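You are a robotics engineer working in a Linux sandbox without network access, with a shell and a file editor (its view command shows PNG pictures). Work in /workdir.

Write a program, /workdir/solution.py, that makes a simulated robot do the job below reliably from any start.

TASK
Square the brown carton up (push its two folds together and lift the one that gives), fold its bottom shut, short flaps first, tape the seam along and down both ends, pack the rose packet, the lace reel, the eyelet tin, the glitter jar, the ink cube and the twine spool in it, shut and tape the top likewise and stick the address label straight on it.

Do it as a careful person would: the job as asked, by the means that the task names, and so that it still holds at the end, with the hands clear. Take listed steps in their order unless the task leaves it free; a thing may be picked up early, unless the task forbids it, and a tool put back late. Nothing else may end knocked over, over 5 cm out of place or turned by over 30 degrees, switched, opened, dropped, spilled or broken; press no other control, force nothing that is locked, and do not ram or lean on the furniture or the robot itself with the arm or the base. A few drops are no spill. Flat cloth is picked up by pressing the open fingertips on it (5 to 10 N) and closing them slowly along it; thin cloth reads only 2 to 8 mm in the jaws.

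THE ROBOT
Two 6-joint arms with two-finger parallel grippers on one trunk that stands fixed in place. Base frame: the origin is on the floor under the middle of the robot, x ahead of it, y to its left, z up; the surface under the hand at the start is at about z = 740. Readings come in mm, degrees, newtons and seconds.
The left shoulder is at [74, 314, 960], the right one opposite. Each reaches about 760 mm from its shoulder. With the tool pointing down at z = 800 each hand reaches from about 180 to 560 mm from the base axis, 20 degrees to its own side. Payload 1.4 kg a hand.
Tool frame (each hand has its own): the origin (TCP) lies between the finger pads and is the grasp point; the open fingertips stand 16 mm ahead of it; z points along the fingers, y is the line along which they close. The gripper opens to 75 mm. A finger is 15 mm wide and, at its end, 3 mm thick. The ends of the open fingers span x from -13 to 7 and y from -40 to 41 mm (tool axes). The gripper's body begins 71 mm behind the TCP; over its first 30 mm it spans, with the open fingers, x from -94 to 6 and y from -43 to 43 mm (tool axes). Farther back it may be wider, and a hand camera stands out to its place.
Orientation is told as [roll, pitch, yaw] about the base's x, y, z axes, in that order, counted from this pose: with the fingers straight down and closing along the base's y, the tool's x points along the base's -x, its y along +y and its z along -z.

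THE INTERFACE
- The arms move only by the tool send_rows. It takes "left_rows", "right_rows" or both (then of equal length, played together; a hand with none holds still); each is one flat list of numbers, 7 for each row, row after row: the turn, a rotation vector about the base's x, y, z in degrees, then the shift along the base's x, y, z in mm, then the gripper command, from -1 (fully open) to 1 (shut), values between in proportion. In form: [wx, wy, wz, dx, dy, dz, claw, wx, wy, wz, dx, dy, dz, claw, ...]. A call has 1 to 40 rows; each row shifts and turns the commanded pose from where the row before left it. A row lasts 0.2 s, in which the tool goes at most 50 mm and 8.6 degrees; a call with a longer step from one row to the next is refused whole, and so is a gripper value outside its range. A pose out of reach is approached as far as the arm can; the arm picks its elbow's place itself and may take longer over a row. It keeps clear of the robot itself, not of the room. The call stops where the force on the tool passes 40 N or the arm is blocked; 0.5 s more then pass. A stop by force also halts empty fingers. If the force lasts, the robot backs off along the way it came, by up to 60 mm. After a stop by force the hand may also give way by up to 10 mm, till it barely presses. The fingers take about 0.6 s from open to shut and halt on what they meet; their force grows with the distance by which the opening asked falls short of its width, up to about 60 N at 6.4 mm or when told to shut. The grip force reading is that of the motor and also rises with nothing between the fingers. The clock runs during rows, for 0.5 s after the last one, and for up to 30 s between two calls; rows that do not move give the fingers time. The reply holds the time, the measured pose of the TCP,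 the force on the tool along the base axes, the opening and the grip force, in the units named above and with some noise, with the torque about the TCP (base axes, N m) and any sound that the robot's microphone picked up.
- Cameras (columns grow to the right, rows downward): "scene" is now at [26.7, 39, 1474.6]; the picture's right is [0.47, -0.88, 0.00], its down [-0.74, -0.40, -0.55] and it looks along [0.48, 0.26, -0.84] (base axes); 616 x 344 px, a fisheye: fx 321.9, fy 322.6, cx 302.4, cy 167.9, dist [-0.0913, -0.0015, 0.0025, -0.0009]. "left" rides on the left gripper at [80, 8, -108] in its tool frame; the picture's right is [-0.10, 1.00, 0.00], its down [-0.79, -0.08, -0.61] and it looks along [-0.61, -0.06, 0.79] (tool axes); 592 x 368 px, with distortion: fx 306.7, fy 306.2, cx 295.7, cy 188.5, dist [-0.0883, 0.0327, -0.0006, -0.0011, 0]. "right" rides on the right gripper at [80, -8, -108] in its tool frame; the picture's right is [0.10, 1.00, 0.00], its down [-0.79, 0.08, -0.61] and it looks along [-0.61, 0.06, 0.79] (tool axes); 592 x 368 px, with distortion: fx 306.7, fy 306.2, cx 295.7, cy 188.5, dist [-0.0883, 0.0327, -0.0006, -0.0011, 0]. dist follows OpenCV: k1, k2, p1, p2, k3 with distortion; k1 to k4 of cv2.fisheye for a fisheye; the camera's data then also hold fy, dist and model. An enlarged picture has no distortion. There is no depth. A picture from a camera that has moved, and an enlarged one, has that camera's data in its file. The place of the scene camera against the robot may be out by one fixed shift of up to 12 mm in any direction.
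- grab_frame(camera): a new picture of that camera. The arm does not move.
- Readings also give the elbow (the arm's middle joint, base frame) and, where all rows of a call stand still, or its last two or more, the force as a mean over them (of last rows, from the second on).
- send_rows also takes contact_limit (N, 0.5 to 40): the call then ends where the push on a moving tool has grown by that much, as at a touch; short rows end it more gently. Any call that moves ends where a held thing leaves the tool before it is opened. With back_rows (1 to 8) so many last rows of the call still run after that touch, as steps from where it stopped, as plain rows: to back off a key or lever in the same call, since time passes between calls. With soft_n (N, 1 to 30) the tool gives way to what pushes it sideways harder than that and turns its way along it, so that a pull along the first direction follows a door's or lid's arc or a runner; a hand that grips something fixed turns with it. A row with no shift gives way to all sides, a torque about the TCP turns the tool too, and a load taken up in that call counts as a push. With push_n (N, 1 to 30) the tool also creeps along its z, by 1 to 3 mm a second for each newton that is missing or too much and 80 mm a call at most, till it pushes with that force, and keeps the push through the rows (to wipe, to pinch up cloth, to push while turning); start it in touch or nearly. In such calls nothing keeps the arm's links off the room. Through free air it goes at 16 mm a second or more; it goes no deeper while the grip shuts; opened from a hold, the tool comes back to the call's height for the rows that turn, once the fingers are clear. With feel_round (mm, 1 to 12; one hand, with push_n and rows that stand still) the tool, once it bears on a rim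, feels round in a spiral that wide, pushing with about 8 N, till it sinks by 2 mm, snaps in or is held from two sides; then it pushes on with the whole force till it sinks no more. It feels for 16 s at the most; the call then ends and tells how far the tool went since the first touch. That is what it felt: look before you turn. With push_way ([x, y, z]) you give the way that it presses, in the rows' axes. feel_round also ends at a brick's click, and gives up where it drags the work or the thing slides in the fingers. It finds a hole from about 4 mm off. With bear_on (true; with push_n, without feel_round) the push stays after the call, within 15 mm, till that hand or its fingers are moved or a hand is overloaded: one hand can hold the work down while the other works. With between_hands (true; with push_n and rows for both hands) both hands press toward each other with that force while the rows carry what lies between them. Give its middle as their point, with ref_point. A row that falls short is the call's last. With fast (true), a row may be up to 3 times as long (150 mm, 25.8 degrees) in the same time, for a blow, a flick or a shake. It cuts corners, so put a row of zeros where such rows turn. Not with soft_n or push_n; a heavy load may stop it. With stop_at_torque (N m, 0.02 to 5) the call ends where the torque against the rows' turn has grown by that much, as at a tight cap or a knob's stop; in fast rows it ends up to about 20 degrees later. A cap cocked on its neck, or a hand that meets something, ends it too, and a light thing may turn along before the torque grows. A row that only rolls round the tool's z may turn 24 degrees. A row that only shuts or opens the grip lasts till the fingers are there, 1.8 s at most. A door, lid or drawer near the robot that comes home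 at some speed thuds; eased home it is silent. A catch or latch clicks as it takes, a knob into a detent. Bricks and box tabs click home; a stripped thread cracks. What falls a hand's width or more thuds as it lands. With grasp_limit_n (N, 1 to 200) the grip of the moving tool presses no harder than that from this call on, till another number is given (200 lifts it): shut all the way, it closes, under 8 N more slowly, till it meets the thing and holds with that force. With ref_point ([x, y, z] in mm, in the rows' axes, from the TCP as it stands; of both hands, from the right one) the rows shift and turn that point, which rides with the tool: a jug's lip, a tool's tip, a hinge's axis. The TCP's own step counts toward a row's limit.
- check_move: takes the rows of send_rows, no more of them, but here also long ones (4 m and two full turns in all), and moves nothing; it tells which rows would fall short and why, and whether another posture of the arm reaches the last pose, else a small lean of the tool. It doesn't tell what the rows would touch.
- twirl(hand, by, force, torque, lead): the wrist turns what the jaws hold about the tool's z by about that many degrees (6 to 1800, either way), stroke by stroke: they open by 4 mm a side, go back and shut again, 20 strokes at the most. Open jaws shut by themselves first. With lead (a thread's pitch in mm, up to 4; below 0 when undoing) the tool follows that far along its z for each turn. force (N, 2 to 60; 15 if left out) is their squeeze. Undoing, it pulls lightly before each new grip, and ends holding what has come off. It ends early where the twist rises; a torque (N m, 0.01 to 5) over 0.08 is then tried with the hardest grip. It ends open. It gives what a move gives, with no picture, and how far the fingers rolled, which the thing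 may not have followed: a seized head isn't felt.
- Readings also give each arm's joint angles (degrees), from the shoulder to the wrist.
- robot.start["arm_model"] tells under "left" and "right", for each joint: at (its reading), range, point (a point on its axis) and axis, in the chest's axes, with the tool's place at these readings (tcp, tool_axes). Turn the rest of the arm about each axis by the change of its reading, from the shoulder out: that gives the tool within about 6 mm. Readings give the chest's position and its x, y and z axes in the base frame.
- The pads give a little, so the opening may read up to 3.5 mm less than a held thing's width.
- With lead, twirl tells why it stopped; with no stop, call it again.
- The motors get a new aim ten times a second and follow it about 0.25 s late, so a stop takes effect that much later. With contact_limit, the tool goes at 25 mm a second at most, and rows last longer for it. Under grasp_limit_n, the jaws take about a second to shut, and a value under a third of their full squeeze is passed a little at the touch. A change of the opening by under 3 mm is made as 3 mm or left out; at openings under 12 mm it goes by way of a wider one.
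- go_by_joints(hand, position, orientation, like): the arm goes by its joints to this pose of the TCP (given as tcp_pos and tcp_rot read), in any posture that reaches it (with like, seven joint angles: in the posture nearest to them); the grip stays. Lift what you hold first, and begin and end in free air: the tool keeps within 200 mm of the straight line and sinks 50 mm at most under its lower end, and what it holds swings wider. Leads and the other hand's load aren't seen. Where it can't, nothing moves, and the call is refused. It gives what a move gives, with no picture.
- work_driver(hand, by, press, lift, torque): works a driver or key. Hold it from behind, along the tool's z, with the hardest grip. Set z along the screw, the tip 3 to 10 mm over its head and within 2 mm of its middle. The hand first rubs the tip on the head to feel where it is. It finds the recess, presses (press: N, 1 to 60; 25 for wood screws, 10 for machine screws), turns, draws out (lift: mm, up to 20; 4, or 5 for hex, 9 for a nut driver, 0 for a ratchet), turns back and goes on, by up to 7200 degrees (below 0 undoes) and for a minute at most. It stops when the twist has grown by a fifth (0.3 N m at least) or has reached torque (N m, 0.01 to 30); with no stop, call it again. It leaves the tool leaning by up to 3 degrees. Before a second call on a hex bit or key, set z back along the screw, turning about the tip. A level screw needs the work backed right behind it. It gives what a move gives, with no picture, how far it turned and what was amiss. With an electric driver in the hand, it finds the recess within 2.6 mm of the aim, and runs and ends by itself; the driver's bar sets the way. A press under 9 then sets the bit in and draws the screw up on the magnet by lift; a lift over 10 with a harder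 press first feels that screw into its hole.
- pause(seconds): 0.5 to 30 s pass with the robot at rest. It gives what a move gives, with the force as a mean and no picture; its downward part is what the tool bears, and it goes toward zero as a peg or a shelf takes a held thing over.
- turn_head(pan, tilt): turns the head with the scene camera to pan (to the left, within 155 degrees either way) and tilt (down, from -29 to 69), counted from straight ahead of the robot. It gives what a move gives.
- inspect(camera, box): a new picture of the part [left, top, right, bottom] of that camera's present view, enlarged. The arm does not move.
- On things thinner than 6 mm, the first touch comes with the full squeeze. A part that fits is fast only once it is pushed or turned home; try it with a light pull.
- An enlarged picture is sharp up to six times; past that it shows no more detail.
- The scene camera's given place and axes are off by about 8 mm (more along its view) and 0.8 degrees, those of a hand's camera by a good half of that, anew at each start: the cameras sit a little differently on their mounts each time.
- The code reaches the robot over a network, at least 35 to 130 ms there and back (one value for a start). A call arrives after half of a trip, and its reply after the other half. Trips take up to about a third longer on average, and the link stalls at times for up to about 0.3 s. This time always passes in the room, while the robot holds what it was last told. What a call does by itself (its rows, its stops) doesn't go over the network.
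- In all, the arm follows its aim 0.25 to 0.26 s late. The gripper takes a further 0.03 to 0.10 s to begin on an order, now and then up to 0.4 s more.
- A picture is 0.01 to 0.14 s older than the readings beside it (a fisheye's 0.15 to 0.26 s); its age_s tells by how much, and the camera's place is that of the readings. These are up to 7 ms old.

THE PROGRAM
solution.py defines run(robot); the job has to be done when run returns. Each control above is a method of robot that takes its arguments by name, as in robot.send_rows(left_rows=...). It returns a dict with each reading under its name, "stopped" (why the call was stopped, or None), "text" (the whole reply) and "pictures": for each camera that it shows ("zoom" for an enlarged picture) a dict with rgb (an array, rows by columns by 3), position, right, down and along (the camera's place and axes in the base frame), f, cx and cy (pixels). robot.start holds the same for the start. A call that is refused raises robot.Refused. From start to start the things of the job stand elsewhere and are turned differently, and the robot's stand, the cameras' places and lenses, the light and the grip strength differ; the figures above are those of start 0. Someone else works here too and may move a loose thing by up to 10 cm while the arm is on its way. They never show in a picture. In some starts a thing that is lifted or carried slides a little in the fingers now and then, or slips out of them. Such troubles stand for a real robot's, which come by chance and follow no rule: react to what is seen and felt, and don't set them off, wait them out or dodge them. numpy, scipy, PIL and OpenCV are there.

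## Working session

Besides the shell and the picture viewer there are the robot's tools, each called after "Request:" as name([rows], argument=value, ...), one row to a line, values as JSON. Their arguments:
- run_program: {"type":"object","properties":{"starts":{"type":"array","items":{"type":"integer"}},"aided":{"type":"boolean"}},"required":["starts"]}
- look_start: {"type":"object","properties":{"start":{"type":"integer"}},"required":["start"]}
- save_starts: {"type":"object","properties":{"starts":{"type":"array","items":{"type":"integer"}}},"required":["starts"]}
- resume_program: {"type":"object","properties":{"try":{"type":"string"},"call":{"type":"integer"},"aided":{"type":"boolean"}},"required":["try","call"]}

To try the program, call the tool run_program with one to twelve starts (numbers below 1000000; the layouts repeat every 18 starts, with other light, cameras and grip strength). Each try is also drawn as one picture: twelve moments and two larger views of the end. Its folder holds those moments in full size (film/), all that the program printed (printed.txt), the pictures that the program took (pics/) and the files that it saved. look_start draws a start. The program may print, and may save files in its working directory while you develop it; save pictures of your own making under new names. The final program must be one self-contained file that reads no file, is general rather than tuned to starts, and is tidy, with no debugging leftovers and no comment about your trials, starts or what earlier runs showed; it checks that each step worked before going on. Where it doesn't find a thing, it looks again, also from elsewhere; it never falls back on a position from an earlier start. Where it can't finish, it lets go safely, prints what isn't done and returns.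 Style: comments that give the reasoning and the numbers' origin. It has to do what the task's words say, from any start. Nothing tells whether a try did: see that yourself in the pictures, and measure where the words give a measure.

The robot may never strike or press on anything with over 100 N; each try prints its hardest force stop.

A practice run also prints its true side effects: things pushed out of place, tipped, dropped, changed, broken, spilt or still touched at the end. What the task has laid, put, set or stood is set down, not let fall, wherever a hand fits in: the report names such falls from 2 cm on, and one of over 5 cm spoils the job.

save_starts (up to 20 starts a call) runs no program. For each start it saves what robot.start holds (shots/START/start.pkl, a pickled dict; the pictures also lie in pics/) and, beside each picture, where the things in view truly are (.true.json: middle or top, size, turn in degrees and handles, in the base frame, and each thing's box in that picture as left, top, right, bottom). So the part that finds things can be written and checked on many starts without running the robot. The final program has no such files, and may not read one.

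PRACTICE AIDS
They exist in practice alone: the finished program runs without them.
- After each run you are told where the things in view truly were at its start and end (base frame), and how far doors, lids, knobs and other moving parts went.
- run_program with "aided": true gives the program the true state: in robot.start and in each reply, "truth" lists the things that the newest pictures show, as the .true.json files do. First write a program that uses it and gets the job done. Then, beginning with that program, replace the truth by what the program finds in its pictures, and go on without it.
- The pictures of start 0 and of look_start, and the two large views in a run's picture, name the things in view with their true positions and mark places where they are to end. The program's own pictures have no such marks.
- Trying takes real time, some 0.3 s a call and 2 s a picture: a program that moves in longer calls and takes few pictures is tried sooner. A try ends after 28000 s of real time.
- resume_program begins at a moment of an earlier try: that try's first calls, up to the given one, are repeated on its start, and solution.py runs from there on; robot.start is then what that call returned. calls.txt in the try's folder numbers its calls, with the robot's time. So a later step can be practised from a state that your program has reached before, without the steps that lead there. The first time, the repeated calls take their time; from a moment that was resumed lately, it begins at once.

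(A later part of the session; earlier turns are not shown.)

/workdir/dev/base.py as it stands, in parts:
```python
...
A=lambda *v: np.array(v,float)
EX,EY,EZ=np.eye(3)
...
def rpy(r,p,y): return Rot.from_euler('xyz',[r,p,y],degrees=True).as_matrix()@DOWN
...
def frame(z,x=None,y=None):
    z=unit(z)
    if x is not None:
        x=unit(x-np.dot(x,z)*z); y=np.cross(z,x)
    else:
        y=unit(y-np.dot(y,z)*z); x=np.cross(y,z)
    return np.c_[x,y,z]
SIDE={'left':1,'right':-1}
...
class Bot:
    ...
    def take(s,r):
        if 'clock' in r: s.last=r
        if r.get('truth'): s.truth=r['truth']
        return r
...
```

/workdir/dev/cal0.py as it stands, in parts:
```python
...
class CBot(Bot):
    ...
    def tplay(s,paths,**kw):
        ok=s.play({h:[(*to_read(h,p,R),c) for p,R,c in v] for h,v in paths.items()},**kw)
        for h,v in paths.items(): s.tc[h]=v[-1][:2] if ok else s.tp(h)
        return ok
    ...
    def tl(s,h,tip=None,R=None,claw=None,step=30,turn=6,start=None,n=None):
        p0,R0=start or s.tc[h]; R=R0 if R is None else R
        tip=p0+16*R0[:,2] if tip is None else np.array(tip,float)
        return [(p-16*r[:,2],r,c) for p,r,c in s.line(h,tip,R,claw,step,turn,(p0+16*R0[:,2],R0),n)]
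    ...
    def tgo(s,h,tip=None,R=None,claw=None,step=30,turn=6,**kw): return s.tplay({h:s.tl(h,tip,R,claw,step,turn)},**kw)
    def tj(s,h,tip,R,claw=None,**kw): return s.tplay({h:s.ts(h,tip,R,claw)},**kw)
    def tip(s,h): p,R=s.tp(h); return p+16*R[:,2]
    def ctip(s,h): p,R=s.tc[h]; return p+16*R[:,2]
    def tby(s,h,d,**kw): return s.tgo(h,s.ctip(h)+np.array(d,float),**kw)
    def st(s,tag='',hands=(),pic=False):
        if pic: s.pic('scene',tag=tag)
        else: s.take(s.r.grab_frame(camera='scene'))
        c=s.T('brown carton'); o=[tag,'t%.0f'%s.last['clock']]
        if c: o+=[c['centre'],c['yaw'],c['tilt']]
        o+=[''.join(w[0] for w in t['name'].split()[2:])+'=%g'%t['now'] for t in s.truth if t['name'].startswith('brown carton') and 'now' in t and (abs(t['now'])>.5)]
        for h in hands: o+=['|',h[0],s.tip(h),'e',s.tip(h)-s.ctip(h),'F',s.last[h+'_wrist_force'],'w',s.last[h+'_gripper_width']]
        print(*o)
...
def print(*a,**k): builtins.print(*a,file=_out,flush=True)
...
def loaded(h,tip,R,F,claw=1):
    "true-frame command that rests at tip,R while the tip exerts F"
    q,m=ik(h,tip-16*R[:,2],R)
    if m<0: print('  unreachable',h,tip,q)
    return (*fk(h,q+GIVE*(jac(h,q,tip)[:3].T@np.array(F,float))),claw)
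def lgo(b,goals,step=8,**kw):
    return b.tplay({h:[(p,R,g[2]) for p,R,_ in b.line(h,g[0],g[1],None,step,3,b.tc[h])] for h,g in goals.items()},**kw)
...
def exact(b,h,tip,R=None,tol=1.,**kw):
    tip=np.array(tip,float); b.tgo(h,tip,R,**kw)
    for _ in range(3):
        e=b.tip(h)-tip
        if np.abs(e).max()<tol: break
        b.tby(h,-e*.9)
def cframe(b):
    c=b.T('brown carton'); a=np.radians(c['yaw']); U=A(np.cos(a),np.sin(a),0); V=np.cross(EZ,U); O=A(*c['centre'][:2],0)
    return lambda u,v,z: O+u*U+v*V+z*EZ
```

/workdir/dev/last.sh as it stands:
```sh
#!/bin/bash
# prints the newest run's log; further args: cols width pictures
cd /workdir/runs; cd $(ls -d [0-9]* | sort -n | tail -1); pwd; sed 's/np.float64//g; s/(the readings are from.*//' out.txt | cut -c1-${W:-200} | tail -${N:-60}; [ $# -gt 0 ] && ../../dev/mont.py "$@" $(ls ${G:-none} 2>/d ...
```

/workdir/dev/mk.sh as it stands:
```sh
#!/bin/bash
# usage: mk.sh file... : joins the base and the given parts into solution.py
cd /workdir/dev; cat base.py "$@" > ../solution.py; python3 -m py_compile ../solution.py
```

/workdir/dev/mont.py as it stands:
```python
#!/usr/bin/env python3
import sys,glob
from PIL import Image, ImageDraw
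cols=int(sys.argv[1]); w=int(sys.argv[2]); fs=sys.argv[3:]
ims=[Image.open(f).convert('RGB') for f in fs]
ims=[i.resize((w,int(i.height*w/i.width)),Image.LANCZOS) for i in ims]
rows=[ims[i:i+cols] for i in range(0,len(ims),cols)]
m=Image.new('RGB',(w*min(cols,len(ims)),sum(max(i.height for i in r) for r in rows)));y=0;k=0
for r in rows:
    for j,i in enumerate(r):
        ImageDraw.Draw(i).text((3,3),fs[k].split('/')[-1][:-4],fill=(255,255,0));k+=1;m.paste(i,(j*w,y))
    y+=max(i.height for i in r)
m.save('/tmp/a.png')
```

View /tmp/a.png

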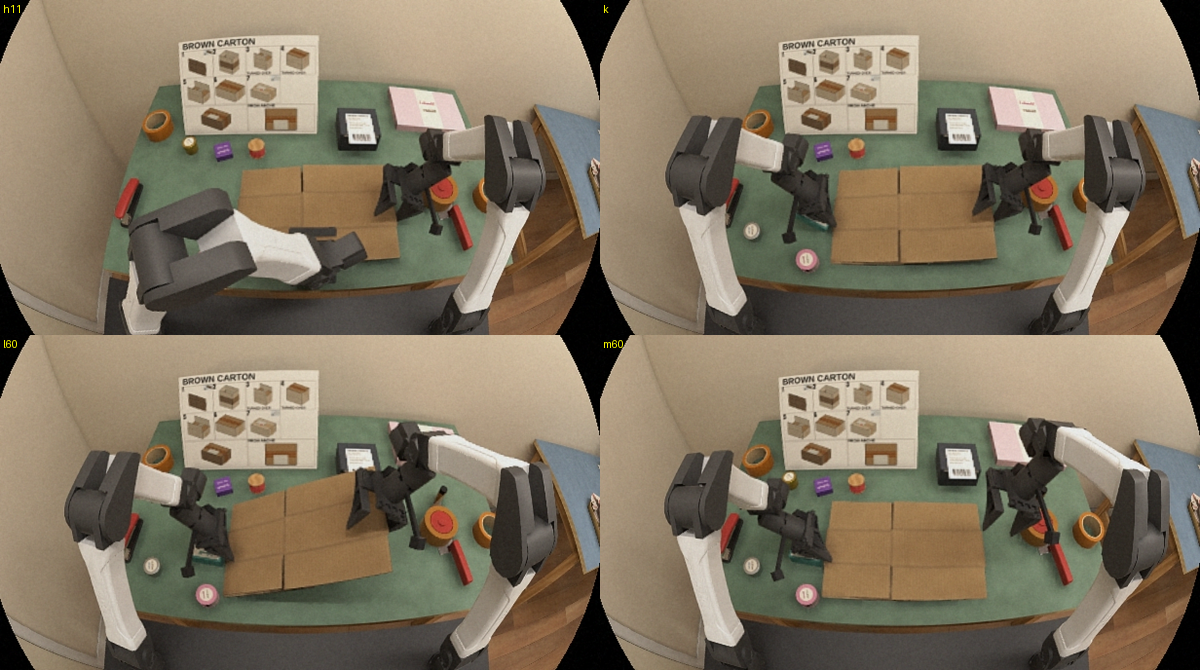

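```bash
cd /workdir; cat > dev/e9.py <<'EOF'
def run(robot):
    b=CBot(robot)
    b.tj('left',A(400,164,850),rpy(0,0,0),1); b.tgo('left',A(400,164,743),step=15); b.tgo('left',A(400,255,743),step=10);b.tby('left',[0,-10,0]);b.tby('left',[0,0,80])
    t=np.radians(40); R=frame(A(np.sin(t),0,-np.cos(t)),x=EY); o=39*R[:,1]+3*R[:,0]
    y=0
    t=np.radians(36); RR=rpy(36,0,0); oR=39*RR[:,1]+3*RR[:,0]
    b.tj('left',A(262,y,830)+o,R,-1)
    exact(b,'left',A(260,y,746.5)+o,step=15); b.st('a',['left'])
    b.tby('left',[18,0,0],step=3); b.st('b',['left']); print(b.tip('left')-o)
    lgo(b,{'left':loaded('left',(b.tip('left')-o)*[1,1,0]+[2,0,743.5]+o,R,A(0,0,-14),-1)},step=3); b.st('c',['left']); print(b.tip('left')-o)
    P=cframe(b)
    b.tj('right',P(310,-30,830)+oR,RR,-1); exact(b,'right',P(305,-30,743)+oR,step=12); b.tgo('right',P(286,-30,743)+oR,step=4); b.st('g',SIDE)
    for th in (6,18):
        a=np.radians(th); b.tgo('right',P(120+170*np.cos(a)-8,-30,735+170*np.sin(a))+oR,step=4); b.st(f'h{th}',SIDE,True)
    b.tby('left',[-12,0,15],step=3); b.st('i',SIDE,True)
    b.tby('left',[-5,0,70]); P=cframe(b); b.st('j')
    RL=rpy(-25,0,0)
    b.tj('left',P(-132,-30,850),RL,1); exact(b,'left',P(-132,-30,742),step=10); b.tby('left',[0,-6,0]);b.tby('left',[0,0,-7]); b.st('k',SIDE,True)
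    P=cframe(b)
    for th in (22,30,45,60,75,90,100):
        a=np.radians(th); b.tplay({'right':b.tl('right',P(120+170*np.cos(a)-20,-30,735+170*np.sin(a))+oR,step=6),'left':b.tl('left',None,rpy(-25-max(0,th-60)*.5,0,0),turn=2)}); b.st(f'l{th}',SIDE,True)
    for d in (20,20,20,30,30):
        b.tby('right',[0,-d,0],step=6); b.st(f'm{d}',[],True)
    b.take(robot.pause(seconds=10)); b.st('n')
EOF
dev/mk.sh cal0.py e9.py
```

```text
(no output)
```

Request:
resume_program(try="005_start0", call=2, aided=true)

```text
start 0: the program ran to its end; ended at 86 s after 58 calls; force stops 0; side effects: order roses is still touched; picture: runs/019_start0/film.png
truly, at the start (base frame, mm): brown carton middle [405.0, 35.0, 742.0], turned -90.0 degrees; rose packet middle [387.0, 220.0, 757.0], turned 75.0 degrees; brown carton inside top [360.0, 35.0, 828.0], turned -90.0 degrees; lace reel middle [267.0, 219.0, 753.0], turned 16.0 degrees; eyelet tin middle [332.0, 386.0, 753.0], turned 11.0 degrees; glitter jar middle [620.0, 325.0, 759.0], turned 45.0 degrees; ink cube middle [603.0, 218.0, 752.0], turned 109.0 degrees; twine spool middle [607.0, 117.0, 759.0], turned -140.0 degrees; address label middle [640.0, -180.0, 815.0], turned -90.0 degrees; brown carton back bottom flap middle [311.0, -135.0, 752.0], turned to 0.0 degrees (shut 90.0, open 0.0); brown carton front bottom flap middle [311.0, 35.0, 742.0], turned to 0.0 degrees (shut 90.0, open 0.0); brown carton left bottom flap middle [315.0, 70.0, 749.0], turned to 0.0 degrees (shut 90.0, open 0.0); brown carton back wall middle [405.0, -135.0, 752.0], turned to 178.0 degrees (shut 90.0, open 0.0); brown carton left wall middle [405.0, 70.0, 749.0], turned to 2.0 degrees (shut 90.0, open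 0.0); brown carton back top flap middle [499.0, -135.0, 752.0], turned to 0.0 degrees (shut 90.0, open 0.0); second stapler arm middle [417.0, 485.0, 781.0], turned to -0.0 degrees (shut 0.0, open 9.0)
truly, at the end (base frame, mm): brown carton middle [389.0, 53.0, 742.0], turned -86.0 degrees; rose packet middle [373.0, 298.0, 757.0], turned 94.0 degrees; brown carton inside top [344.0, 50.0, 828.0], turned -86.0 degrees; lace reel middle [267.0, 219.0, 753.0], turned 16.0 degrees; eyelet tin middle [332.0, 386.0, 753.0], turned 11.0 degrees; glitter jar middle [620.0, 325.0, 759.0], turned 45.0 degrees; ink cube middle [603.0, 218.0, 752.0], turned 109.0 degrees; twine spool middle [607.0, 117.0, 759.0], turned -140.0 degrees; address label middle [640.0, -180.0, 815.0], turned -90.0 degrees; brown carton left wall middle [387.0, 88.0, 749.0], turned to 2.0 degrees (shut 90.0, open 0.0); brown carton left bottom flap middle [297.0, 82.0, 749.0], turned to 0.0 degrees (shut 90.0, open 0.0); brown carton front bottom flap middle [295.0, 47.0, 742.0], turned to 0.0 degrees (shut 90.0, open 0.0); brown carton left top flap middle [476.0, 93.0, 749.0], turned to 0.1 degrees (shut 90.0, open 0.0); brown carton back wall middle [399.0, -117.0, 752.0], turned to 178.0 degrees (shut 90.0, open 0.0); brown carton front top flap middle [482.0, 58.0, 742.0], turned to 0.0 degrees (shut 90.0, open 0.0); brown carton back bottom flap middle [306.0, -123.0, 751.0], turned to 0.1 degrees (shut 90.0, open 0.0)
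truly, parts that move: brown carton back bottom flap turns from 90 (shut) to 0 (open) degrees: 0 at the start, 0 to 0.1 on the way, 0.1 at the end; brown carton front bottom flap turns from 90 (shut) to 0 (open) degrees: 0 at the start, -0.2 to 0 on the way, 0 at the end; brown carton left bottom flap turns from 90 (shut) to 0 (open) degrees: 0 at the start, 0 to 0 on the way, 0 at the end; brown carton back wall turns from 90 (shut) to 0 (open) degrees: 178 at the start, 164.8 to 178 on the way, 178 at the end; brown carton left wall turns from 90 (shut) to 0 (open) degrees: 2 at the start, 2 to 15.2 on the way, 2 at the end; brown carton back top flap turns from 90 (shut) to 0 (open) degrees: 0 at the start, 0 to 0.1 on the way, 0.1 at the end; second stapler arm turns from 0 (shut) to 9 (open) degrees: -0 at the start, -0 to -0 on the way, -0 at the end; brown carton left top flap turns from 90 (shut) to 0 (open) degrees: 0 at the start, 0 to 0.1 on the way, 0.1 at the end
```

```bash
cd /workdir; W=230 G='k.png l60.png l100.png m30.png' dev/last.sh 2 600
```

```text
/workdir/runs/019_start0
a t23 [405.0, 35.0, 742.0] -90.0 0 lw=2 bw=178 | l [290.3   3.3 771.6] e [-0.3 -0.   1.3] F [-0.5, 0.0, 0.7] w 74.5
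b t25 [408.0, 34.0, 742.0] -90.0 0 lw=2 bw=178 | l [309.9   4.2 771. ] e [1.4 0.9 0.8] F [-1.8, 2.6, 0.9] w 74.5
[280.    1.2 746. ]
c t27 [408.0, 34.0, 742.0] -90.0 0 lw=2 bw=178 | l [307.5   3.2 766.2] e [12.9  0.9 15.6] F [-2.5, 1.9, 16.0] w 73.8
[277.6   0.2 741.2]
g t36 [408.0, 34.0, 742.0] -90.0 0 bw=178 lw=2 | l [307.6   3.2 766.2] e [13.   0.9 15.6] F [-0.8, 0.3, 14.8] w 74.0 | r [ 375.8 -224.5  761.9] e [ 0.8 -4.1 -4. ] F [1.8, -4.8, 4.1] w 75.0
h6 t37 [408.0, 35.0, 742.0] -90.0 0 bw=176.3 lw=3.7 | l [307.7   3.6 766.3] e [13.1  1.2 15.7] F [-1.5, 0.2, 13.1] w 74.0 | r [ 376.2 -222.   767.4] e [ 1.2 -6.5 -8.3] F [0.6, -4.5, -1.6] w 75.0
h18 t40 [408.0, 37.0, 742.0] -90.0 0 bw=164.8 lw=15.2 | l [307.7   4.1 766.4] e [13.1  1.8 15.8] F [0.3, 1.0, 13.5] w 74.0 | r [ 377.7 -215.3  800.6] e [ 2.7 -7.2 -9.9] F [1.1, -4.3, -2.6] w 75.0
i t42 [389.0, 48.0, 744.0] -86.0 1 bw=168.1 lw=11.9 | l [289.1   5.  770.9] e [6.5 2.7 5.3] F [1.5, 1.0, -0.5] w 74.5 | r [ 377.  -209.4  803.9] e [ 2.  -1.2 -6.6] F [2.2, -2.0, -1.8] w 75.0
j t43 [389.0, 53.0, 742.0] -86.0 0 bw=178 lw=2
k t52 [389.0, 53.0, 742.0] -86.0 0 lw=2 bw=178 | l [348.9 177.  739.2] e [1.2 0.3 4.9] F [-2.5, 2.7, 10.1] w 0.0 | r [ 376.8 -207.   805.7] e [ 1.8  1.2 -4.8] F [1.5, -2.0, -1.1] w 75.0
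l22 t54 [389.0, 53.0, 742.0] -86.0 0 bw=178 lw=2 | l [349.  177.2 739.3] e [1.3 0.5 5. ] F [-2.4, 1.1, 7.7] w 0.0 | r [ 375.7 -173.5  816.3] e [ 1.6  1.  -5.3] F [1.5, -0.4, -0.4] w 75.0
l30 t56 [389.0, 53.0, 742.0] -86.0 0 lw=2 bw=178 | l [349.  177.2 739.3] e [1.3 0.5 5. ] F [-0.9, 2.2, 7.5] w 0.0 | r [ 374.5 -163.   839.3] e [ 1.2  1.2 -3.7] F [0.2, -0.9, -1.2] w 75.0
l45 t58 [389.0, 53.0, 742.0] -86.0 0 lw=2 bw=178 | l [349.  177.2 739.3] e [1.3 0.5 5. ] F [-1.7, 2.2, 8.6] w 0.0 | r [ 373.3 -135.6  873.9] e [ 1.9  1.6 -4.3] F [2.2, -0.8, -1.3] w 75.0
l60 t61 [389.0, 53.0, 742.0] -86.0 0 lw=2 bw=178 | l [349.  177.2 739.3] e [1.3 0.5 5. ] F [-0.8, 0.8, 8.1] w 0.0 | r [ 371.3 -100.7  900.2] e [ 2.3  1.4 -5. ] F [-0.1, -0.1, -1.3] w 75.0
l75 t63 [389.0, 53.0, 742.0] -86.0 0 lw=2 bw=178 | l [349.2 177.4 739.2] e [1.6 0.7 4.9] F [0.7, 4.0, 8.0] w 0.0 | r [365.2 -59.3 918.7] e [-0.9  1.9 -3.4] F [2.1, 0.4, -0.5] w 75.0
l90 t65 [389.0, 53.0, 742.0] -86.0 0 lw=2 bw=178 | l [349.5 177.6 739.2] e [1.8 0.9 4.8] F [-1.3, 4.0, 7.8] w 0.0 | r [364.5 -16.4 924.5] e [ 1.4  0.9 -3.4] F [-1.9, -1.8, -0.3] w 75.0
l100 t67 [389.0, 53.0, 742.0] -86.0 0 lw=2 bw=178 | l [349.6 174.1 742.8] e [ 1.9 -2.6  8.4] F [-1.1, 1.0, 12.3] w 0.0 | r [362.2  13.8 924.1] e [ 1.2  1.6 -1.3] F [-2.0, -1.5, -0.2] w 75.0
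m20 t69 [389.0, 53.0, 742.0] -86.0 0 lw=2 bw=178
m20 t70 [389.0, 53.0, 742.0] -86.0 0 lw=2 bw=178
m20 t72 [389.0, 53.0, 742.0] -86.0 0 lw=2 bw=178
m30 t74 [389.0, 53.0, 742.0] -86.0 0 lw=2 bw=178
m30 t76 [389.0, 53.0, 742.0] -86.0 0 lw=2 bw=178
n t86 [389.0, 53.0, 742.0] -86.0 0 lw=2 bw=178
```

View /tmp/a.png

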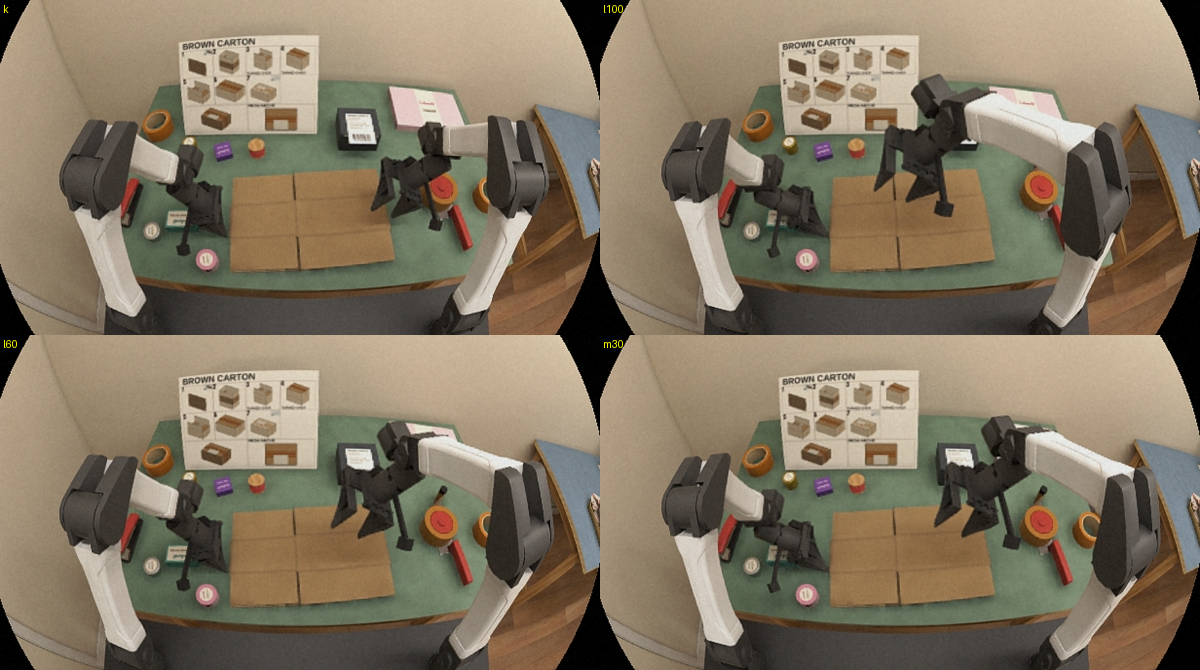

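```bash
cd /workdir; grep -n "" runs/019_start0/calls.txt | sed -n 18,30p; cat > dev/e9.py <<'EOF'
def run(robot):
    b=CBot(robot)
    b.tj('left',A(400,164,850),rpy(0,0,0),1); b.tgo('left',A(400,164,743),step=15); b.tgo('left',A(400,275,743),step=10);b.tby('left',[0,-10,0]);b.tby('left',[0,0,80])
    t=np.radians(40); R=frame(A(np.sin(t),0,-np.cos(t)),x=EY); o=39*R[:,1]+3*R[:,0]
    y=0
    RR=rpy(36,0,0); oR=39*RR[:,1]+3*RR[:,0]
    b.tj('left',A(262,y,830)+o,R,-1)
    exact(b,'left',A(260,y,746.5)+o,step=15); b.st('a',['left'])
    b.tby('left',[18,0,0],step=3); b.st('b',['left']); pin=(b.tip('left')-o)*[1,1,0]+[2,0,743.5]+o
    lgo(b,{'left':loaded('left',pin,R,A(0,0,-14),-1)},step=3); b.st('c',['left']); print(b.tip('left')-o)
    P=cframe(b)
    b.tj('right',P(310,-10,830)+oR,RR,-1); exact(b,'right',P(305,-10,743)+oR,step=12); b.tgo('right',P(286,-10,743)+oR,step=4); b.st('g',SIDE)
    for th in (6,18):
        a=np.radians(th); b.tgo('right',P(120+170*np.cos(a)-8,-10,735+170*np.sin(a))+oR,step=4); b.st(f'h{th}',SIDE,True)
    RR=rpy(52,0,0); oR=39*RR[:,1]+3*RR[:,0]
    b.tgo('right',P(120+170*np.cos(a)-8,-10,735+170*np.sin(a))+oR,RR,step=4,turn=3); b.st(f'h2',SIDE,True)
    b.tgo('left',pin+[0,0,4],R,step=3); b.st('i',SIDE,True)
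    b.tby('left',[-8,0,10],step=3); b.st('i2',SIDE,True)
    b.tby('left',[-5,0,70]); P=cframe(b); b.st('j')
    RL=rpy(-25,0,0)
    b.tj('left',P(-132,-10,850),RL,1); exact(b,'left',P(-132,-10,742),step=10); b.tby('left',[0,-6,0]);b.tby('left',[0,0,-7]); b.st('k',SIDE,True)
    P=cframe(b)
    for th in (22,30,45,60,75,90,100):
        a=np.radians(th); b.tplay({'right':b.tl('right',P(120+170*np.cos(a)-20,-10,735+170*np.sin(a))+oR,step=6),'left':b.tl('left',None,rpy(-25-max(0,th-60)*.5,0,0),turn=2)}); b.st(f'l{th}',SIDE,True)
    for d in (20,20,20,30,30):
        b.tby('right',[0,-d,0],step=6); b.st(f'm{d}',[],True)
    b.take(robot.pause(seconds=10)); b.st('n')
EOF
dev/mk.sh cal0.py e9.py
```

```text
18:18 34.0 s send_rows
19:19 35.6 s send_rows
20:20 35.7 s grab_frame
21:21 37.0 s send_rows
22:22 37.1 s grab_frame
23:23 39.5 s send_rows
24:24 39.7 s grab_frame
25:25 41.7 s send_rows
26:26 41.8 s grab_frame
27:27 43.1 s send_rows
28:28 43.2 s grab_frame
29:29 47.1 s send_rows
30:30 49.9 s send_rows
```

Request:
resume_program(try="005_start0", call=2, aided=true)

```text
start 0: the program ran to its end; ended at 91 s after 62 calls; force stops 1, the hardest at 48 N; side effects: none; picture: runs/020_start0/film.png
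truly, at the start (base frame, mm): brown carton middle [405.0, 35.0, 742.0], turned -90.0 degrees; rose packet middle [387.0, 220.0, 757.0], turned 75.0 degrees; brown carton inside top [360.0, 35.0, 828.0], turned -90.0 degrees; lace reel middle [267.0, 219.0, 753.0], turned 16.0 degrees; eyelet tin middle [332.0, 386.0, 753.0], turned 11.0 degrees; glitter jar middle [620.0, 325.0, 759.0], turned 45.0 degrees; ink cube middle [603.0, 218.0, 752.0], turned 109.0 degrees; twine spool middle [607.0, 117.0, 759.0], turned -140.0 degrees; address label middle [640.0, -180.0, 815.0], turned -90.0 degrees; brown carton back bottom flap middle [311.0, -135.0, 752.0], turned to 0.0 degrees (shut 90.0, open 0.0); brown carton front bottom flap middle [311.0, 35.0, 742.0], turned to 0.0 degrees (shut 90.0, open 0.0); brown carton left bottom flap middle [315.0, 70.0, 749.0], turned to 0.0 degrees (shut 90.0, open 0.0); brown carton back wall middle [405.0, -135.0, 752.0], turned to 178.0 degrees (shut 90.0, open 0.0); brown carton left wall middle [405.0, 70.0, 749.0], turned to 2.0 degrees (shut 90.0, open 0.0); brown carton back top flap middle [499.0, -135.0, 752.0], turned to 0.0 degrees (shut 90.0, open 0.0); second stapler arm middle [417.0, 485.0, 781.0], turned to -0.0 degrees (shut 0.0, open 9.0)
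truly, at the end (base frame, mm): brown carton middle [407.0, 54.0, 742.0], turned -90.0 degrees; rose packet middle [364.0, 318.0, 757.0], turned 100.0 degrees; brown carton inside top [362.0, 54.0, 828.0], turned -90.0 degrees; lace reel middle [267.0, 219.0, 753.0], turned 16.0 degrees; eyelet tin middle [332.0, 386.0, 753.0], turned 11.0 degrees; glitter jar middle [620.0, 325.0, 759.0], turned 45.0 degrees; ink cube middle [603.0, 218.0, 752.0], turned 109.0 degrees; twine spool middle [607.0, 117.0, 759.0], turned -140.0 degrees; address label middle [640.0, -180.0, 815.0], turned -90.0 degrees; brown carton left wall middle [407.0, 89.0, 750.0], turned to 2.9 degrees (shut 90.0, open 0.0); brown carton left bottom flap middle [317.0, 89.0, 750.0], turned to -0.1 degrees (shut 90.0, open 0.0); brown carton left top flap middle [497.0, 90.0, 750.0], turned to 0.0 degrees (shut 90.0, open 0.0); brown carton front bottom flap middle [313.0, 54.0, 742.0], turned to 0.0 degrees (shut 90.0, open 0.0); brown carton right wall middle [408.0, -151.0, 746.0], turned to 2.9 degrees (shut 90.0, open 0.0); brown carton front top flap middle [501.0, 55.0, 742.0], turned to 0.0 degrees (shut 90.0, open 0.0); brown carton back wall middle [408.0, -116.0, 754.0], turned to 177.1 degrees (shut 90.0, open 0.0)
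truly, parts that move: brown carton back bottom flap turns from 90 (shut) to 0 (open) degrees: 0 at the start, 0 to 0 on the way, 0 at the end; brown carton front bottom flap turns from 90 (shut) to 0 (open) degrees: 0 at the start, -0.1 to 0 on the way, 0 at the end; brown carton left bottom flap turns from 90 (shut) to 0 (open) degrees: 0 at the start, -0.1 to 0 on the way, -0.1 at the end; brown carton back wall turns from 90 (shut) to 0 (open) degrees: 178 at the start, 140.2 to 178 on the way, 177.1 at the end; brown carton left wall turns from 90 (shut) to 0 (open) degrees: 2 at the start, 2 to 39.8 on the way, 2.9 at the end; brown carton back top flap turns from 90 (shut) to 0 (open) degrees: 0 at the start, 0 to 0 on the way, 0 at the end; second stapler arm turns from 0 (shut) to 9 (open) degrees: -0 at the start, -0 to -0 on the way, -0 at the end; brown carton left top flap turns from 90 (shut) to 0 (open) degrees: 0 at the start, 0 to 0 on the way, 0 at the end
```

```bash
cd /workdir; W=230 G='k.png l60.png l100.png m30.png' dev/last.sh 2 600
```

```text
/workdir/runs/020_start0
a t24 [405.0, 35.0, 742.0] -90.0 0 lw=2 bw=178 | l [290.2   3.3 771.5] e [-0.6  0.2  1.8] F [-0.3, -1.3, 1.4] w 74.5
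b t26 [408.0, 34.0, 742.0] -90.0 0 lw=2 bw=178 | l [309.9   3.  771.1] e [ 1.1 -0.1  1.4] F [-0.3, 1.5, -1.5] w 74.5
c t28 [408.0, 34.0, 742.0] -90.0 0 lw=2 bw=178 | l [308.    2.8 766.3] e [13.4  1.6 15.7] F [-3.7, -1.8, 15.5] w 73.8
[278.1  -0.2 741.2]
g t36 [408.0, 34.0, 742.0] -90.0 0 bw=178 lw=2 | l [308.1   2.9 766.3] e [13.5  1.7 15.7] F [-2.0, -1.4, 14.4] w 73.8 | r [ 395.9 -224.1  762.1] e [ 0.9 -3.7 -3.8] F [2.8, -6.6, 5.6] w 75.0
h6 t38 [408.0, 35.0, 742.0] -90.0 0 bw=176.5 lw=3.5 | l [308.4   3.3 766.4] e [13.8  2.1 15.8] F [-1.7, -1.4, 13.6] w 73.8 | r [ 396.5 -222.   766.6] e [ 1.5 -6.4 -9.1] F [0.4, -4.4, -1.7] w 75.0
h18 t40 [408.0, 37.0, 742.0] -89.0 0 bw=165 lw=15 | l [308.5   3.9 766.5] e [13.9  2.7 15.9] F [-0.2, -0.2, 14.0] w 74.0 | r [ 398.  -215.4  800.4] e [  3.   -7.2 -10.1] F [2.6, -4.6, -2.7] w 75.0
h2 t42 [408.0, 37.0, 742.0] -89.0 0 bw=164.8 lw=15.2 | l [308.5   3.9 766.5] e [13.9  2.7 15.9] F [-1.5, -1.0, 15.5] w 73.8 | r [ 398.  -221.8  809.1] e [ 3.  -6.1 -9.2] F [-2.8, 0.0, 0.2] w 75.0
i t45 [409.0, 40.0, 744.0] -89.0 1 bw=167.3 lw=12.7 | l [313.    4.6 773.4] e [1.1 1.6 0.9] F [-0.8, 2.0, 0.7] w 74.5 | r [ 398.7 -220.   811. ] e [ 3.7 -4.3 -7.2] F [-1.5, -1.4, -0.6] w 75.0
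i2 t47 [407.0, 44.0, 750.0] -89.0 4 bw=172.8 lw=7.2 | l [306.1   3.  783.7] e [ 2.2 -0.1  1.2] F [1.0, -3.7, -2.3] w 74.5 | r [ 397.6 -218.1  812.9] e [ 2.6 -2.4 -5.4] F [-0.8, -0.5, -0.2] w 75.0
j t48 [407.0, 44.0, 750.0] -89.0 4 bw=172.8 lw=7.2
k t58 [407.0, 45.0, 750.0] -89.0 4 lw=7.1 bw=172.9 | l [393.9 170.1 738.7] e [1.7 0.5 6.6] F [-0.6, 3.9, 10.9] w 0.0 | r [ 397.4 -217.5  813.1] e [ 2.4 -1.9 -5.2] F [-0.6, 0.0, 0.5] w 75.0
l22 t60 [408.0, 52.0, 756.0] -89.0 7 lw=7.1 bw=172.9 | l [393.8 170.  738.6] e [1.6 0.4 6.5] F [-1.2, 4.4, 11.6] w 0.0 | r [ 399.7 -190.9  823.4] e [ 1.2 -2.2 -6. ] F [2.9, -2.8, -0.5] w 75.0
l30 t61 [408.0, 53.0, 764.0] -89.0 11 bw=172.9 lw=7.1 | l [393.8 169.9 738.6] e [1.6 0.3 6.5] F [-0.4, 2.9, 10.6] w 0.0 | r [ 399.4 -179.1  844.8] e [ 1.1 -0.8 -5.9] F [4.3, -1.4, -2.6] w 75.0
l45 t63 [408.0, 56.0, 777.0] -89.0 17 bw=172.9 lw=7.1 | l [393.8 169.9 738.6] e [1.6 0.3 6.5] F [-0.9, 4.2, 10.9] w 0.0 | r [ 400.  -151.7  879.5] e [ 2.1 -0.4 -6.4] F [2.0, -1.3, -1.3] w 75.0
l60 t66 [408.0, 60.0, 789.0] -89.0 23 bw=172.9 lw=7.1 | l [393.8 169.9 738.6] e [1.6 0.3 6.5] F [-1.4, 4.1, 10.7] w 0.0 | r [ 397.1 -114.6  908.2] e [-0.1  1.5 -4.7] F [2.3, -1.7, -1.1] w 75.0
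l75 t68 [408.0, 57.0, 780.0] -89.0 19 bw=155 lw=25 | l [393.8 170.2 738.5] e [1.6 0.7 6.5] F [1.8, 6.3, 9.5] w 0.0 | r [397.8 -96.3 907.7] e [  1.3 -21.2 -22.3] F [0.4, -16.2, 4.8] w 75.0
l90 t70 [407.0, 56.0, 771.0] -89.0 14 bw=140.2 lw=39.8 | l [394.2 170.8 738.3] e [2.1 1.3 6.2] F [0.3, 8.8, 10.2] w 0.0 | r [394.5 -81.  896.5] e [ -1.2 -49.9 -39.2] F [-0.2, -33.2, 11.7] w 75.0
  stopped: stopped in row 2 (right hand): the force on the tool passed its limit at 48 N 
l100 t72 [406.0, 60.0, 775.0] -90.0 16 bw=145.4 lw=34.6 | l [394.4 174.5 739.3] e [0. 0. 0.] F [2.8, 6.1, 4.5] w 0.0 | r [394.  -83.7 895.6] e [0. 0. 0.] F [3.5, -4.2, 6.4] w 75.0
m20 t73 [406.0, 61.0, 779.0] -90.0 18 bw=154.6 lw=25.4
m20 t75 [406.0, 61.0, 778.0] -90.0 18 bw=158 lw=22
m20 t76 [406.0, 60.0, 774.0] -90.0 15 bw=158.1 lw=21.9
m30 t78 [407.0, 58.0, 766.0] -90.0 12 lw=21.8 bw=158.2
m30 t80 [407.0, 54.0, 742.0] -90.0 0 lw=2.9 bw=177.1
n t91 [407.0, 54.0, 742.0] -90.0 0 lw=2.9 bw=177.1
```

View /tmp/a.png

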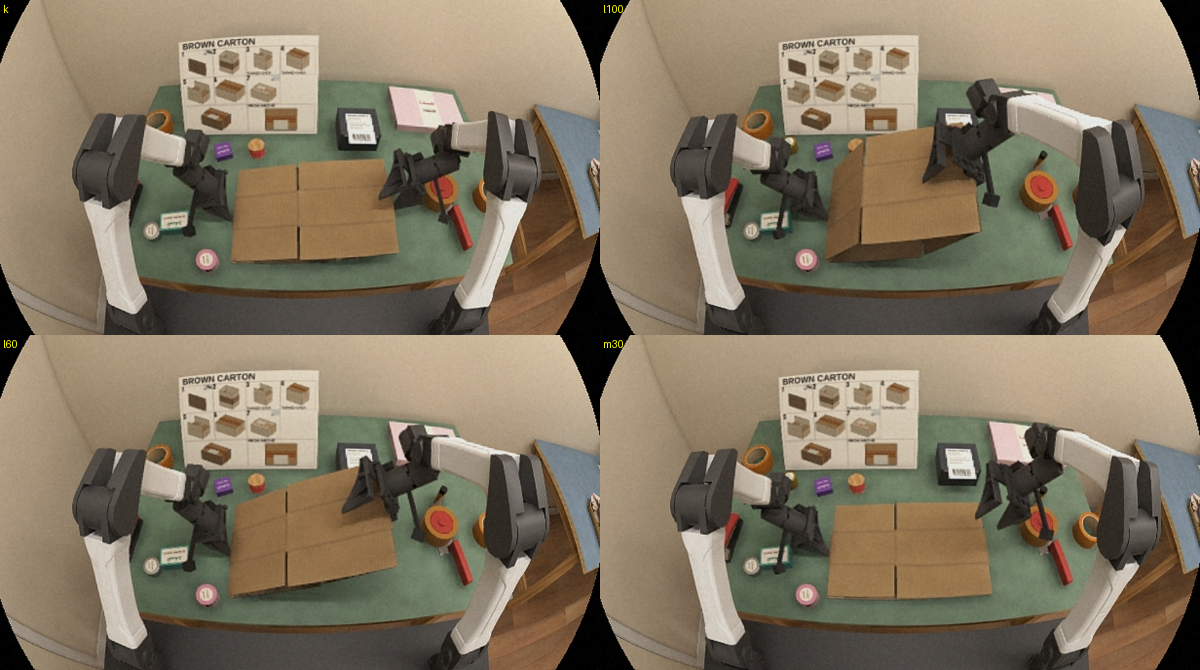

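```bash
cd /workdir; grep " 5[5-9]\.. s" runs/020_start0/calls.txt; cat > dev/e11.py <<'EOF'
def run(robot):
    b=CBot(robot); b.st('a',SIDE)
    b.tby('left',[0,0,-5])
    P=cframe(b)
    def to(th,tl,dz=-9,du=-3,ll=None):
        a=np.radians(th); RR=rpy(tl,0,0); oR=39*RR[:,1]+3*RR[:,0]
        p={'right':b.tl('right',P(120+170*np.cos(a)+du,-10,743.5+170*np.sin(a)+dz)+oR,RR,step=6,turn=3)}
        if ll: p['left']=b.tl('left',None,rpy(ll,0,0),turn=2)
        b.tplay(p); b.st(f'l{th}',SIDE,True)
    to(18,35,du=-15); to(25,25,du=-12); to(35,25,du=-8); to(50,20,du=-5); to(70,15); to(90,15,ll=-40)
    for th in (70,50,30): to(th,15,du=3)
    to(90,15); to(110,15,ll=-55)
    for th in (80,50,30): to(th,15,du=3)
    b.take(robot.pause(seconds=10)); b.st('n')
EOF
dev/mk.sh cal0.py e11.py
```

```text
34 55.2 s send_rows
35 56.1 s send_rows
36 56.9 s send_rows
37 57.7 s send_rows
38 57.8 s grab_frame
39 59.5 s send_rows
40 59.6 s grab_frame
```

Request:
resume_program(try="020_start0", call=37, aided=true)

```text
start 0: the program ran to its end; ended at 111 s after 32 calls; force stops 0; side effects: order box is still touched; order box back is still touched; picture: runs/021_start0/film.png
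truly, at the start (base frame, mm): brown carton middle [405.0, 35.0, 742.0], turned -90.0 degrees; rose packet middle [387.0, 220.0, 757.0], turned 75.0 degrees; brown carton inside top [360.0, 35.0, 828.0], turned -90.0 degrees; lace reel middle [267.0, 219.0, 753.0], turned 16.0 degrees; eyelet tin middle [332.0, 386.0, 753.0], turned 11.0 degrees; glitter jar middle [620.0, 325.0, 759.0], turned 45.0 degrees; ink cube middle [603.0, 218.0, 752.0], turned 109.0 degrees; twine spool middle [607.0, 117.0, 759.0], turned -140.0 degrees; address label middle [640.0, -180.0, 815.0], turned -90.0 degrees; brown carton back bottom flap middle [311.0, -135.0, 752.0], turned to 0.0 degrees (shut 90.0, open 0.0); brown carton front bottom flap middle [311.0, 35.0, 742.0], turned to 0.0 degrees (shut 90.0, open 0.0); brown carton left bottom flap middle [315.0, 70.0, 749.0], turned to 0.0 degrees (shut 90.0, open 0.0); brown carton back wall middle [405.0, -135.0, 752.0], turned to 178.0 degrees (shut 90.0, open 0.0); brown carton left wall middle [405.0, 70.0, 749.0], turned to 2.0 degrees (shut 90.0, open 0.0); brown carton back top flap middle [499.0, -135.0, 752.0], turned to 0.0 degrees (shut 90.0, open 0.0); second stapler arm middle [417.0, 485.0, 781.0], turned to -0.0 degrees (shut 0.0, open 9.0)
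truly, at the end (base frame, mm): brown carton middle [407.0, 50.0, 742.0], turned -90.0 degrees; rose packet middle [363.0, 319.0, 757.0], turned 100.0 degrees; brown carton inside top [362.0, 50.0, 828.0], turned -90.0 degrees; lace reel middle [267.0, 219.0, 753.0], turned 16.0 degrees; eyelet tin middle [332.0, 386.0, 753.0], turned 11.0 degrees; glitter jar middle [620.0, 325.0, 759.0], turned 45.0 degrees; ink cube middle [603.0, 218.0, 752.0], turned 109.0 degrees; twine spool middle [607.0, 117.0, 759.0], turned -140.0 degrees; address label middle [640.0, -180.0, 815.0], turned -90.0 degrees; brown carton right wall middle [406.0, -141.0, 790.0], turned to 34.6 degrees (shut 90.0, open 0.0); brown carton left wall middle [407.0, 101.0, 794.0], turned to 34.6 degrees (shut 90.0, open 0.0); brown carton back wall middle [406.0, -90.0, 842.0], turned to 145.4 degrees (shut 90.0, open 0.0); brown carton right bottom flap middle [316.0, -141.0, 790.0], turned to -0.0 degrees (shut 90.0, open 0.0); brown carton left bottom flap middle [317.0, 102.0, 794.0], turned to -0.1 degrees (shut 90.0, open 0.0); brown carton right top flap middle [496.0, -141.0, 790.0], turned to -0.0 degrees (shut 90.0, open 0.0); brown carton back bottom flap middle [313.0, -89.0, 842.0], turned to 0.0 degrees (shut 90.0, open 0.0)
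truly, parts that move: brown carton back bottom flap turns from 90 (shut) to 0 (open) degrees: 0 at the start, 0 to 0 on the way, 0 at the end; brown carton front bottom flap turns from 90 (shut) to 0 (open) degrees: 0 at the start, -0.1 to 0 on the way, 0 at the end; brown carton left bottom flap turns from 90 (shut) to 0 (open) degrees: 0 at the start, -0.1 to 0 on the way, -0.1 at the end; brown carton back wall turns from 90 (shut) to 0 (open) degrees: 178 at the start, 68.9 to 178 on the way, 145.4 at the end; brown carton left wall turns from 90 (shut) to 0 (open) degrees: 2 at the start, 2 to 111.1 on the way, 34.6 at the end; brown carton back top flap turns from 90 (shut) to 0 (open) degrees: 0 at the start, 0 to 0 on the way, 0 at the end; second stapler arm turns from 0 (shut) to 9 (open) degrees: -0 at the start, -0 to -0 on the way, -0 at the end; brown carton left top flap turns from 90 (shut) to 0 (open) degrees: 0 at the start, 0 to 0 on the way, 0 at the end
```

```bash
cd /workdir; W=230 G='l35.png l90.png l110.png l30.png' dev/last.sh 2 600
```

```text
/workdir/runs/021_start0
a t58 [407.0, 45.0, 750.0] -89.0 4 lw=7.1 bw=172.9 | l [394.  169.8 739. ] e [0. 0. 0.] F [0.0, 4.1, 10.8] w 0.0 | r [ 397.6 -217.6  813.1] e [0. 0. 0.] F [-0.5, 0.4, -0.5] w 75.0
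l18 t60 [407.0, 52.0, 752.0] -89.0 5 lw=7.1 bw=172.9 | l [393.3 169.6 737.6] e [-0.7 -0.1  3.6] F [0.4, 6.8, 17.9] w 0.0 | r [ 398.4 -196.8  805.9] e [-0.3 -7.  -3.5] F [2.5, -7.0, -0.6] w 75.0
l25 t62 [407.0, 53.0, 758.0] -89.0 8 bw=172.9 lw=7.1 | l [393.3 169.6 737.6] e [-0.7 -0.1  3.6] F [1.1, 6.1, 16.9] w 0.0 | r [ 397.9 -191.6  819. ] e [-0.7 -9.7 -3.9] F [-1.9, -4.3, -1.4] w 75.0
l35 t64 [407.0, 53.0, 763.0] -90.0 10 lw=9.7 bw=170.3 | l [393.3 169.6 737.6] e [-0.7 -0.1  3.6] F [1.6, 7.2, 19.1] w 0.0 | r [ 395.7 -184.7  843.5] e [ -2.7 -13.6  -5. ] F [1.0, -7.4, 0.0] w 75.0
l50 t66 [407.0, 51.0, 750.0] -90.0 4 lw=41.1 bw=138.9 | l [393.3 169.6 737.6] e [-0.7 -0.1  3.6] F [1.1, 7.5, 18.9] w 0.0 | r [ 396.7 -152.4  875.9] e [-1.2 -9.6 -2.2] F [-3.9, -4.5, -1.1] w 75.0
l70 t69 [406.0, 49.0, 746.0] -90.0 2 lw=67.4 bw=112.6 | l [393.3 169.5 737.6] e [-0.7 -0.2  3.6] F [0.9, 6.8, 18.2] w 0.0 | r [394.4 -95.1 905.1] e [-2.6 -2.5  0.8] F [-4.2, -3.9, -0.2] w 75.0
l90 t72 [405.0, 50.0, 746.0] -91.0 1 lw=89.2 bw=90.8 | l [393.7 169.8 738. ] e [-0.3  0.   4. ] F [0.6, 11.3, 16.8] w 0.0 | r [393.9 -37.4 915.1] e [-2.2 -3.   0.5] F [-5.6, -4.7, -2.0] w 75.0
l70 t74 [406.0, 51.0, 747.0] -90.0 2 lw=66.2 bw=113.8 | l [393.6 169.7 738. ] e [-0.3 -0.1  4. ] F [0.7, 12.5, 17.6] w 0.0 | r [394.7 -97.2 905.9] e [-2.4  1.4  1.5] F [3.6, 1.5, 0.5] w 75.0
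l50 t77 [407.0, 51.0, 742.0] -90.0 0 lw=49.2 bw=130.8 | l [393.6 169.7 738. ] e [-0.3 -0.1  4. ] F [0.8, 11.9, 17.8] w 0.0 | r [ 397.3 -147.4  875.8] e [-0.8  2.3  1. ] F [4.3, -0.6, 0.1] w 75.0
l30 t80 [407.0, 51.0, 742.0] -90.0 0 bw=150.4 lw=29.6 | l [393.7 169.7 738. ] e [-0.3 -0.1  4.1] F [0.4, 12.2, 18.4] w 0.0 | r [ 397.  -184.8  832.1] e [-1.7  2.9  2.5] F [-4.9, -0.4, 0.4] w 75.0
l90 t87 [406.0, 50.0, 747.0] -90.0 2 lw=88.3 bw=91.7 | l [393.7 169.7 737.9] e [-0.3 -0.1  4. ] F [-0.6, 12.1, 17.9] w 0.0 | r [394.1 -37.  918.1] e [-2.  -2.5  3.5] F [-5.7, -5.5, -2.4] w 75.0
l110 t90 [406.0, 51.0, 747.0] -91.0 2 lw=111.1 bw=68.9 rw=111.1 | l [394.4 170.4 738.1] e [0.4 0.6 4.1] F [-1.1, 11.4, 12.7] w 0.0 | r [393.9  23.5 906.6] e [-1.2 -0.2  2.3] F [-3.3, -4.2, 0.2] w 75.0
l80 t94 [407.0, 51.0, 743.0] -90.0 1 lw=79 bw=101 | l [394.5 169.9 738.2] e [0.5 0.1 4.2] F [-1.2, 11.3, 10.6] w 0.0 | r [395.5 -68.8 913. ] e [-1.1  1.2  1. ] F [2.8, 0.8, -0.5] w 75.0
l50 t98 [407.0, 51.0, 742.0] -90.0 0 bw=130.2 lw=49.8 | l [394.5 169.2 738.3] e [ 0.5 -0.5  4.4] F [-0.4, 9.8, 11.9] w 0.0 | r [ 395.2 -146.8  876.1] e [-2.8  2.9  1.3] F [6.0, 1.1, 0.4] w 75.0
l30 t100 [407.0, 50.0, 742.0] -90.0 0 lw=34.8 bw=145.2 | l [394.4 169.1 738.2] e [ 0.4 -0.6  4.3] F [-0.6, 9.3, 11.1] w 0.0 | r [ 397.8 -185.4  834.2] e [-0.9  2.3  4.6] F [-1.1, 0.0, 1.7] w 75.0
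n t111 [407.0, 50.0, 742.0] -90.0 0 lw=34.6 bw=145.4
```

View /tmp/a.png

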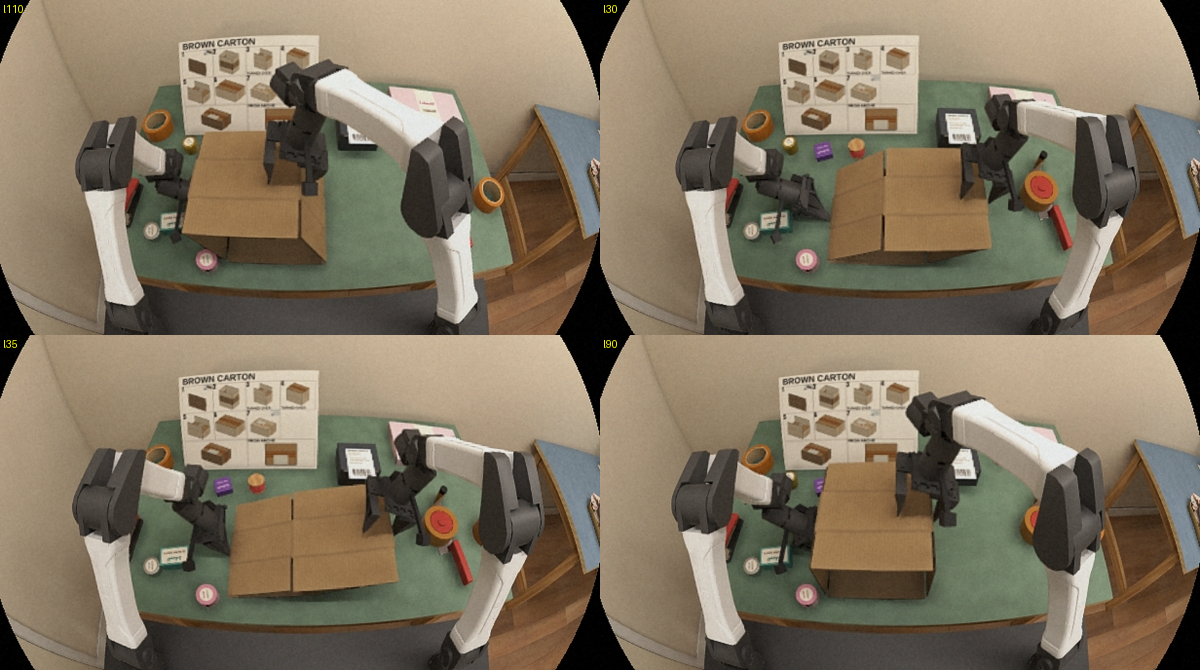

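```bash
cd /workdir; grep " 7[1-2]\.. s" runs/021_start0/calls.txt
cat > dev/e11.py <<'EOF'
def run(robot):
    b=CBot(robot); b.st('a',SIDE)
    b.tgo('left',b.tip('left')*[1,1,0]+[0,0,746],step=3)
    b.tplay({h:b.tl(h,b.ctip(h)+[0,-150,0],step=12) for h in SIDE}); b.st('b',SIDE,True)
    def to(th,dz=-3,du=0,tl=10):
        a=np.radians(th); RR=rpy(tl,0,0); oR=-39*RR[:,1]+3*RR[:,0]
        b.tgo('right',P(120+170*np.cos(a)+du-70,0,747+170*np.sin(a)+dz)+oR,RR,step=8,turn=3); b.st(f'l{th}',['right'],True)
    P=cframe(b); to(90,-4)
    b.tby('left',[0,130,60]);b.tby('left',[0,100,100])
    for m in (135,155,172):
        for th in range(105,m,15): to(th)
        to(m)
        for th in (m-20,m-40,90,70,50): 
            to(th,8,3)
        print('-')
        to(70,2,-2);to(90,-4)
EOF
dev/mk.sh cal0.py e11.py
```

```text
50 71.5 s send_rows
51 71.7 s grab_frame
```

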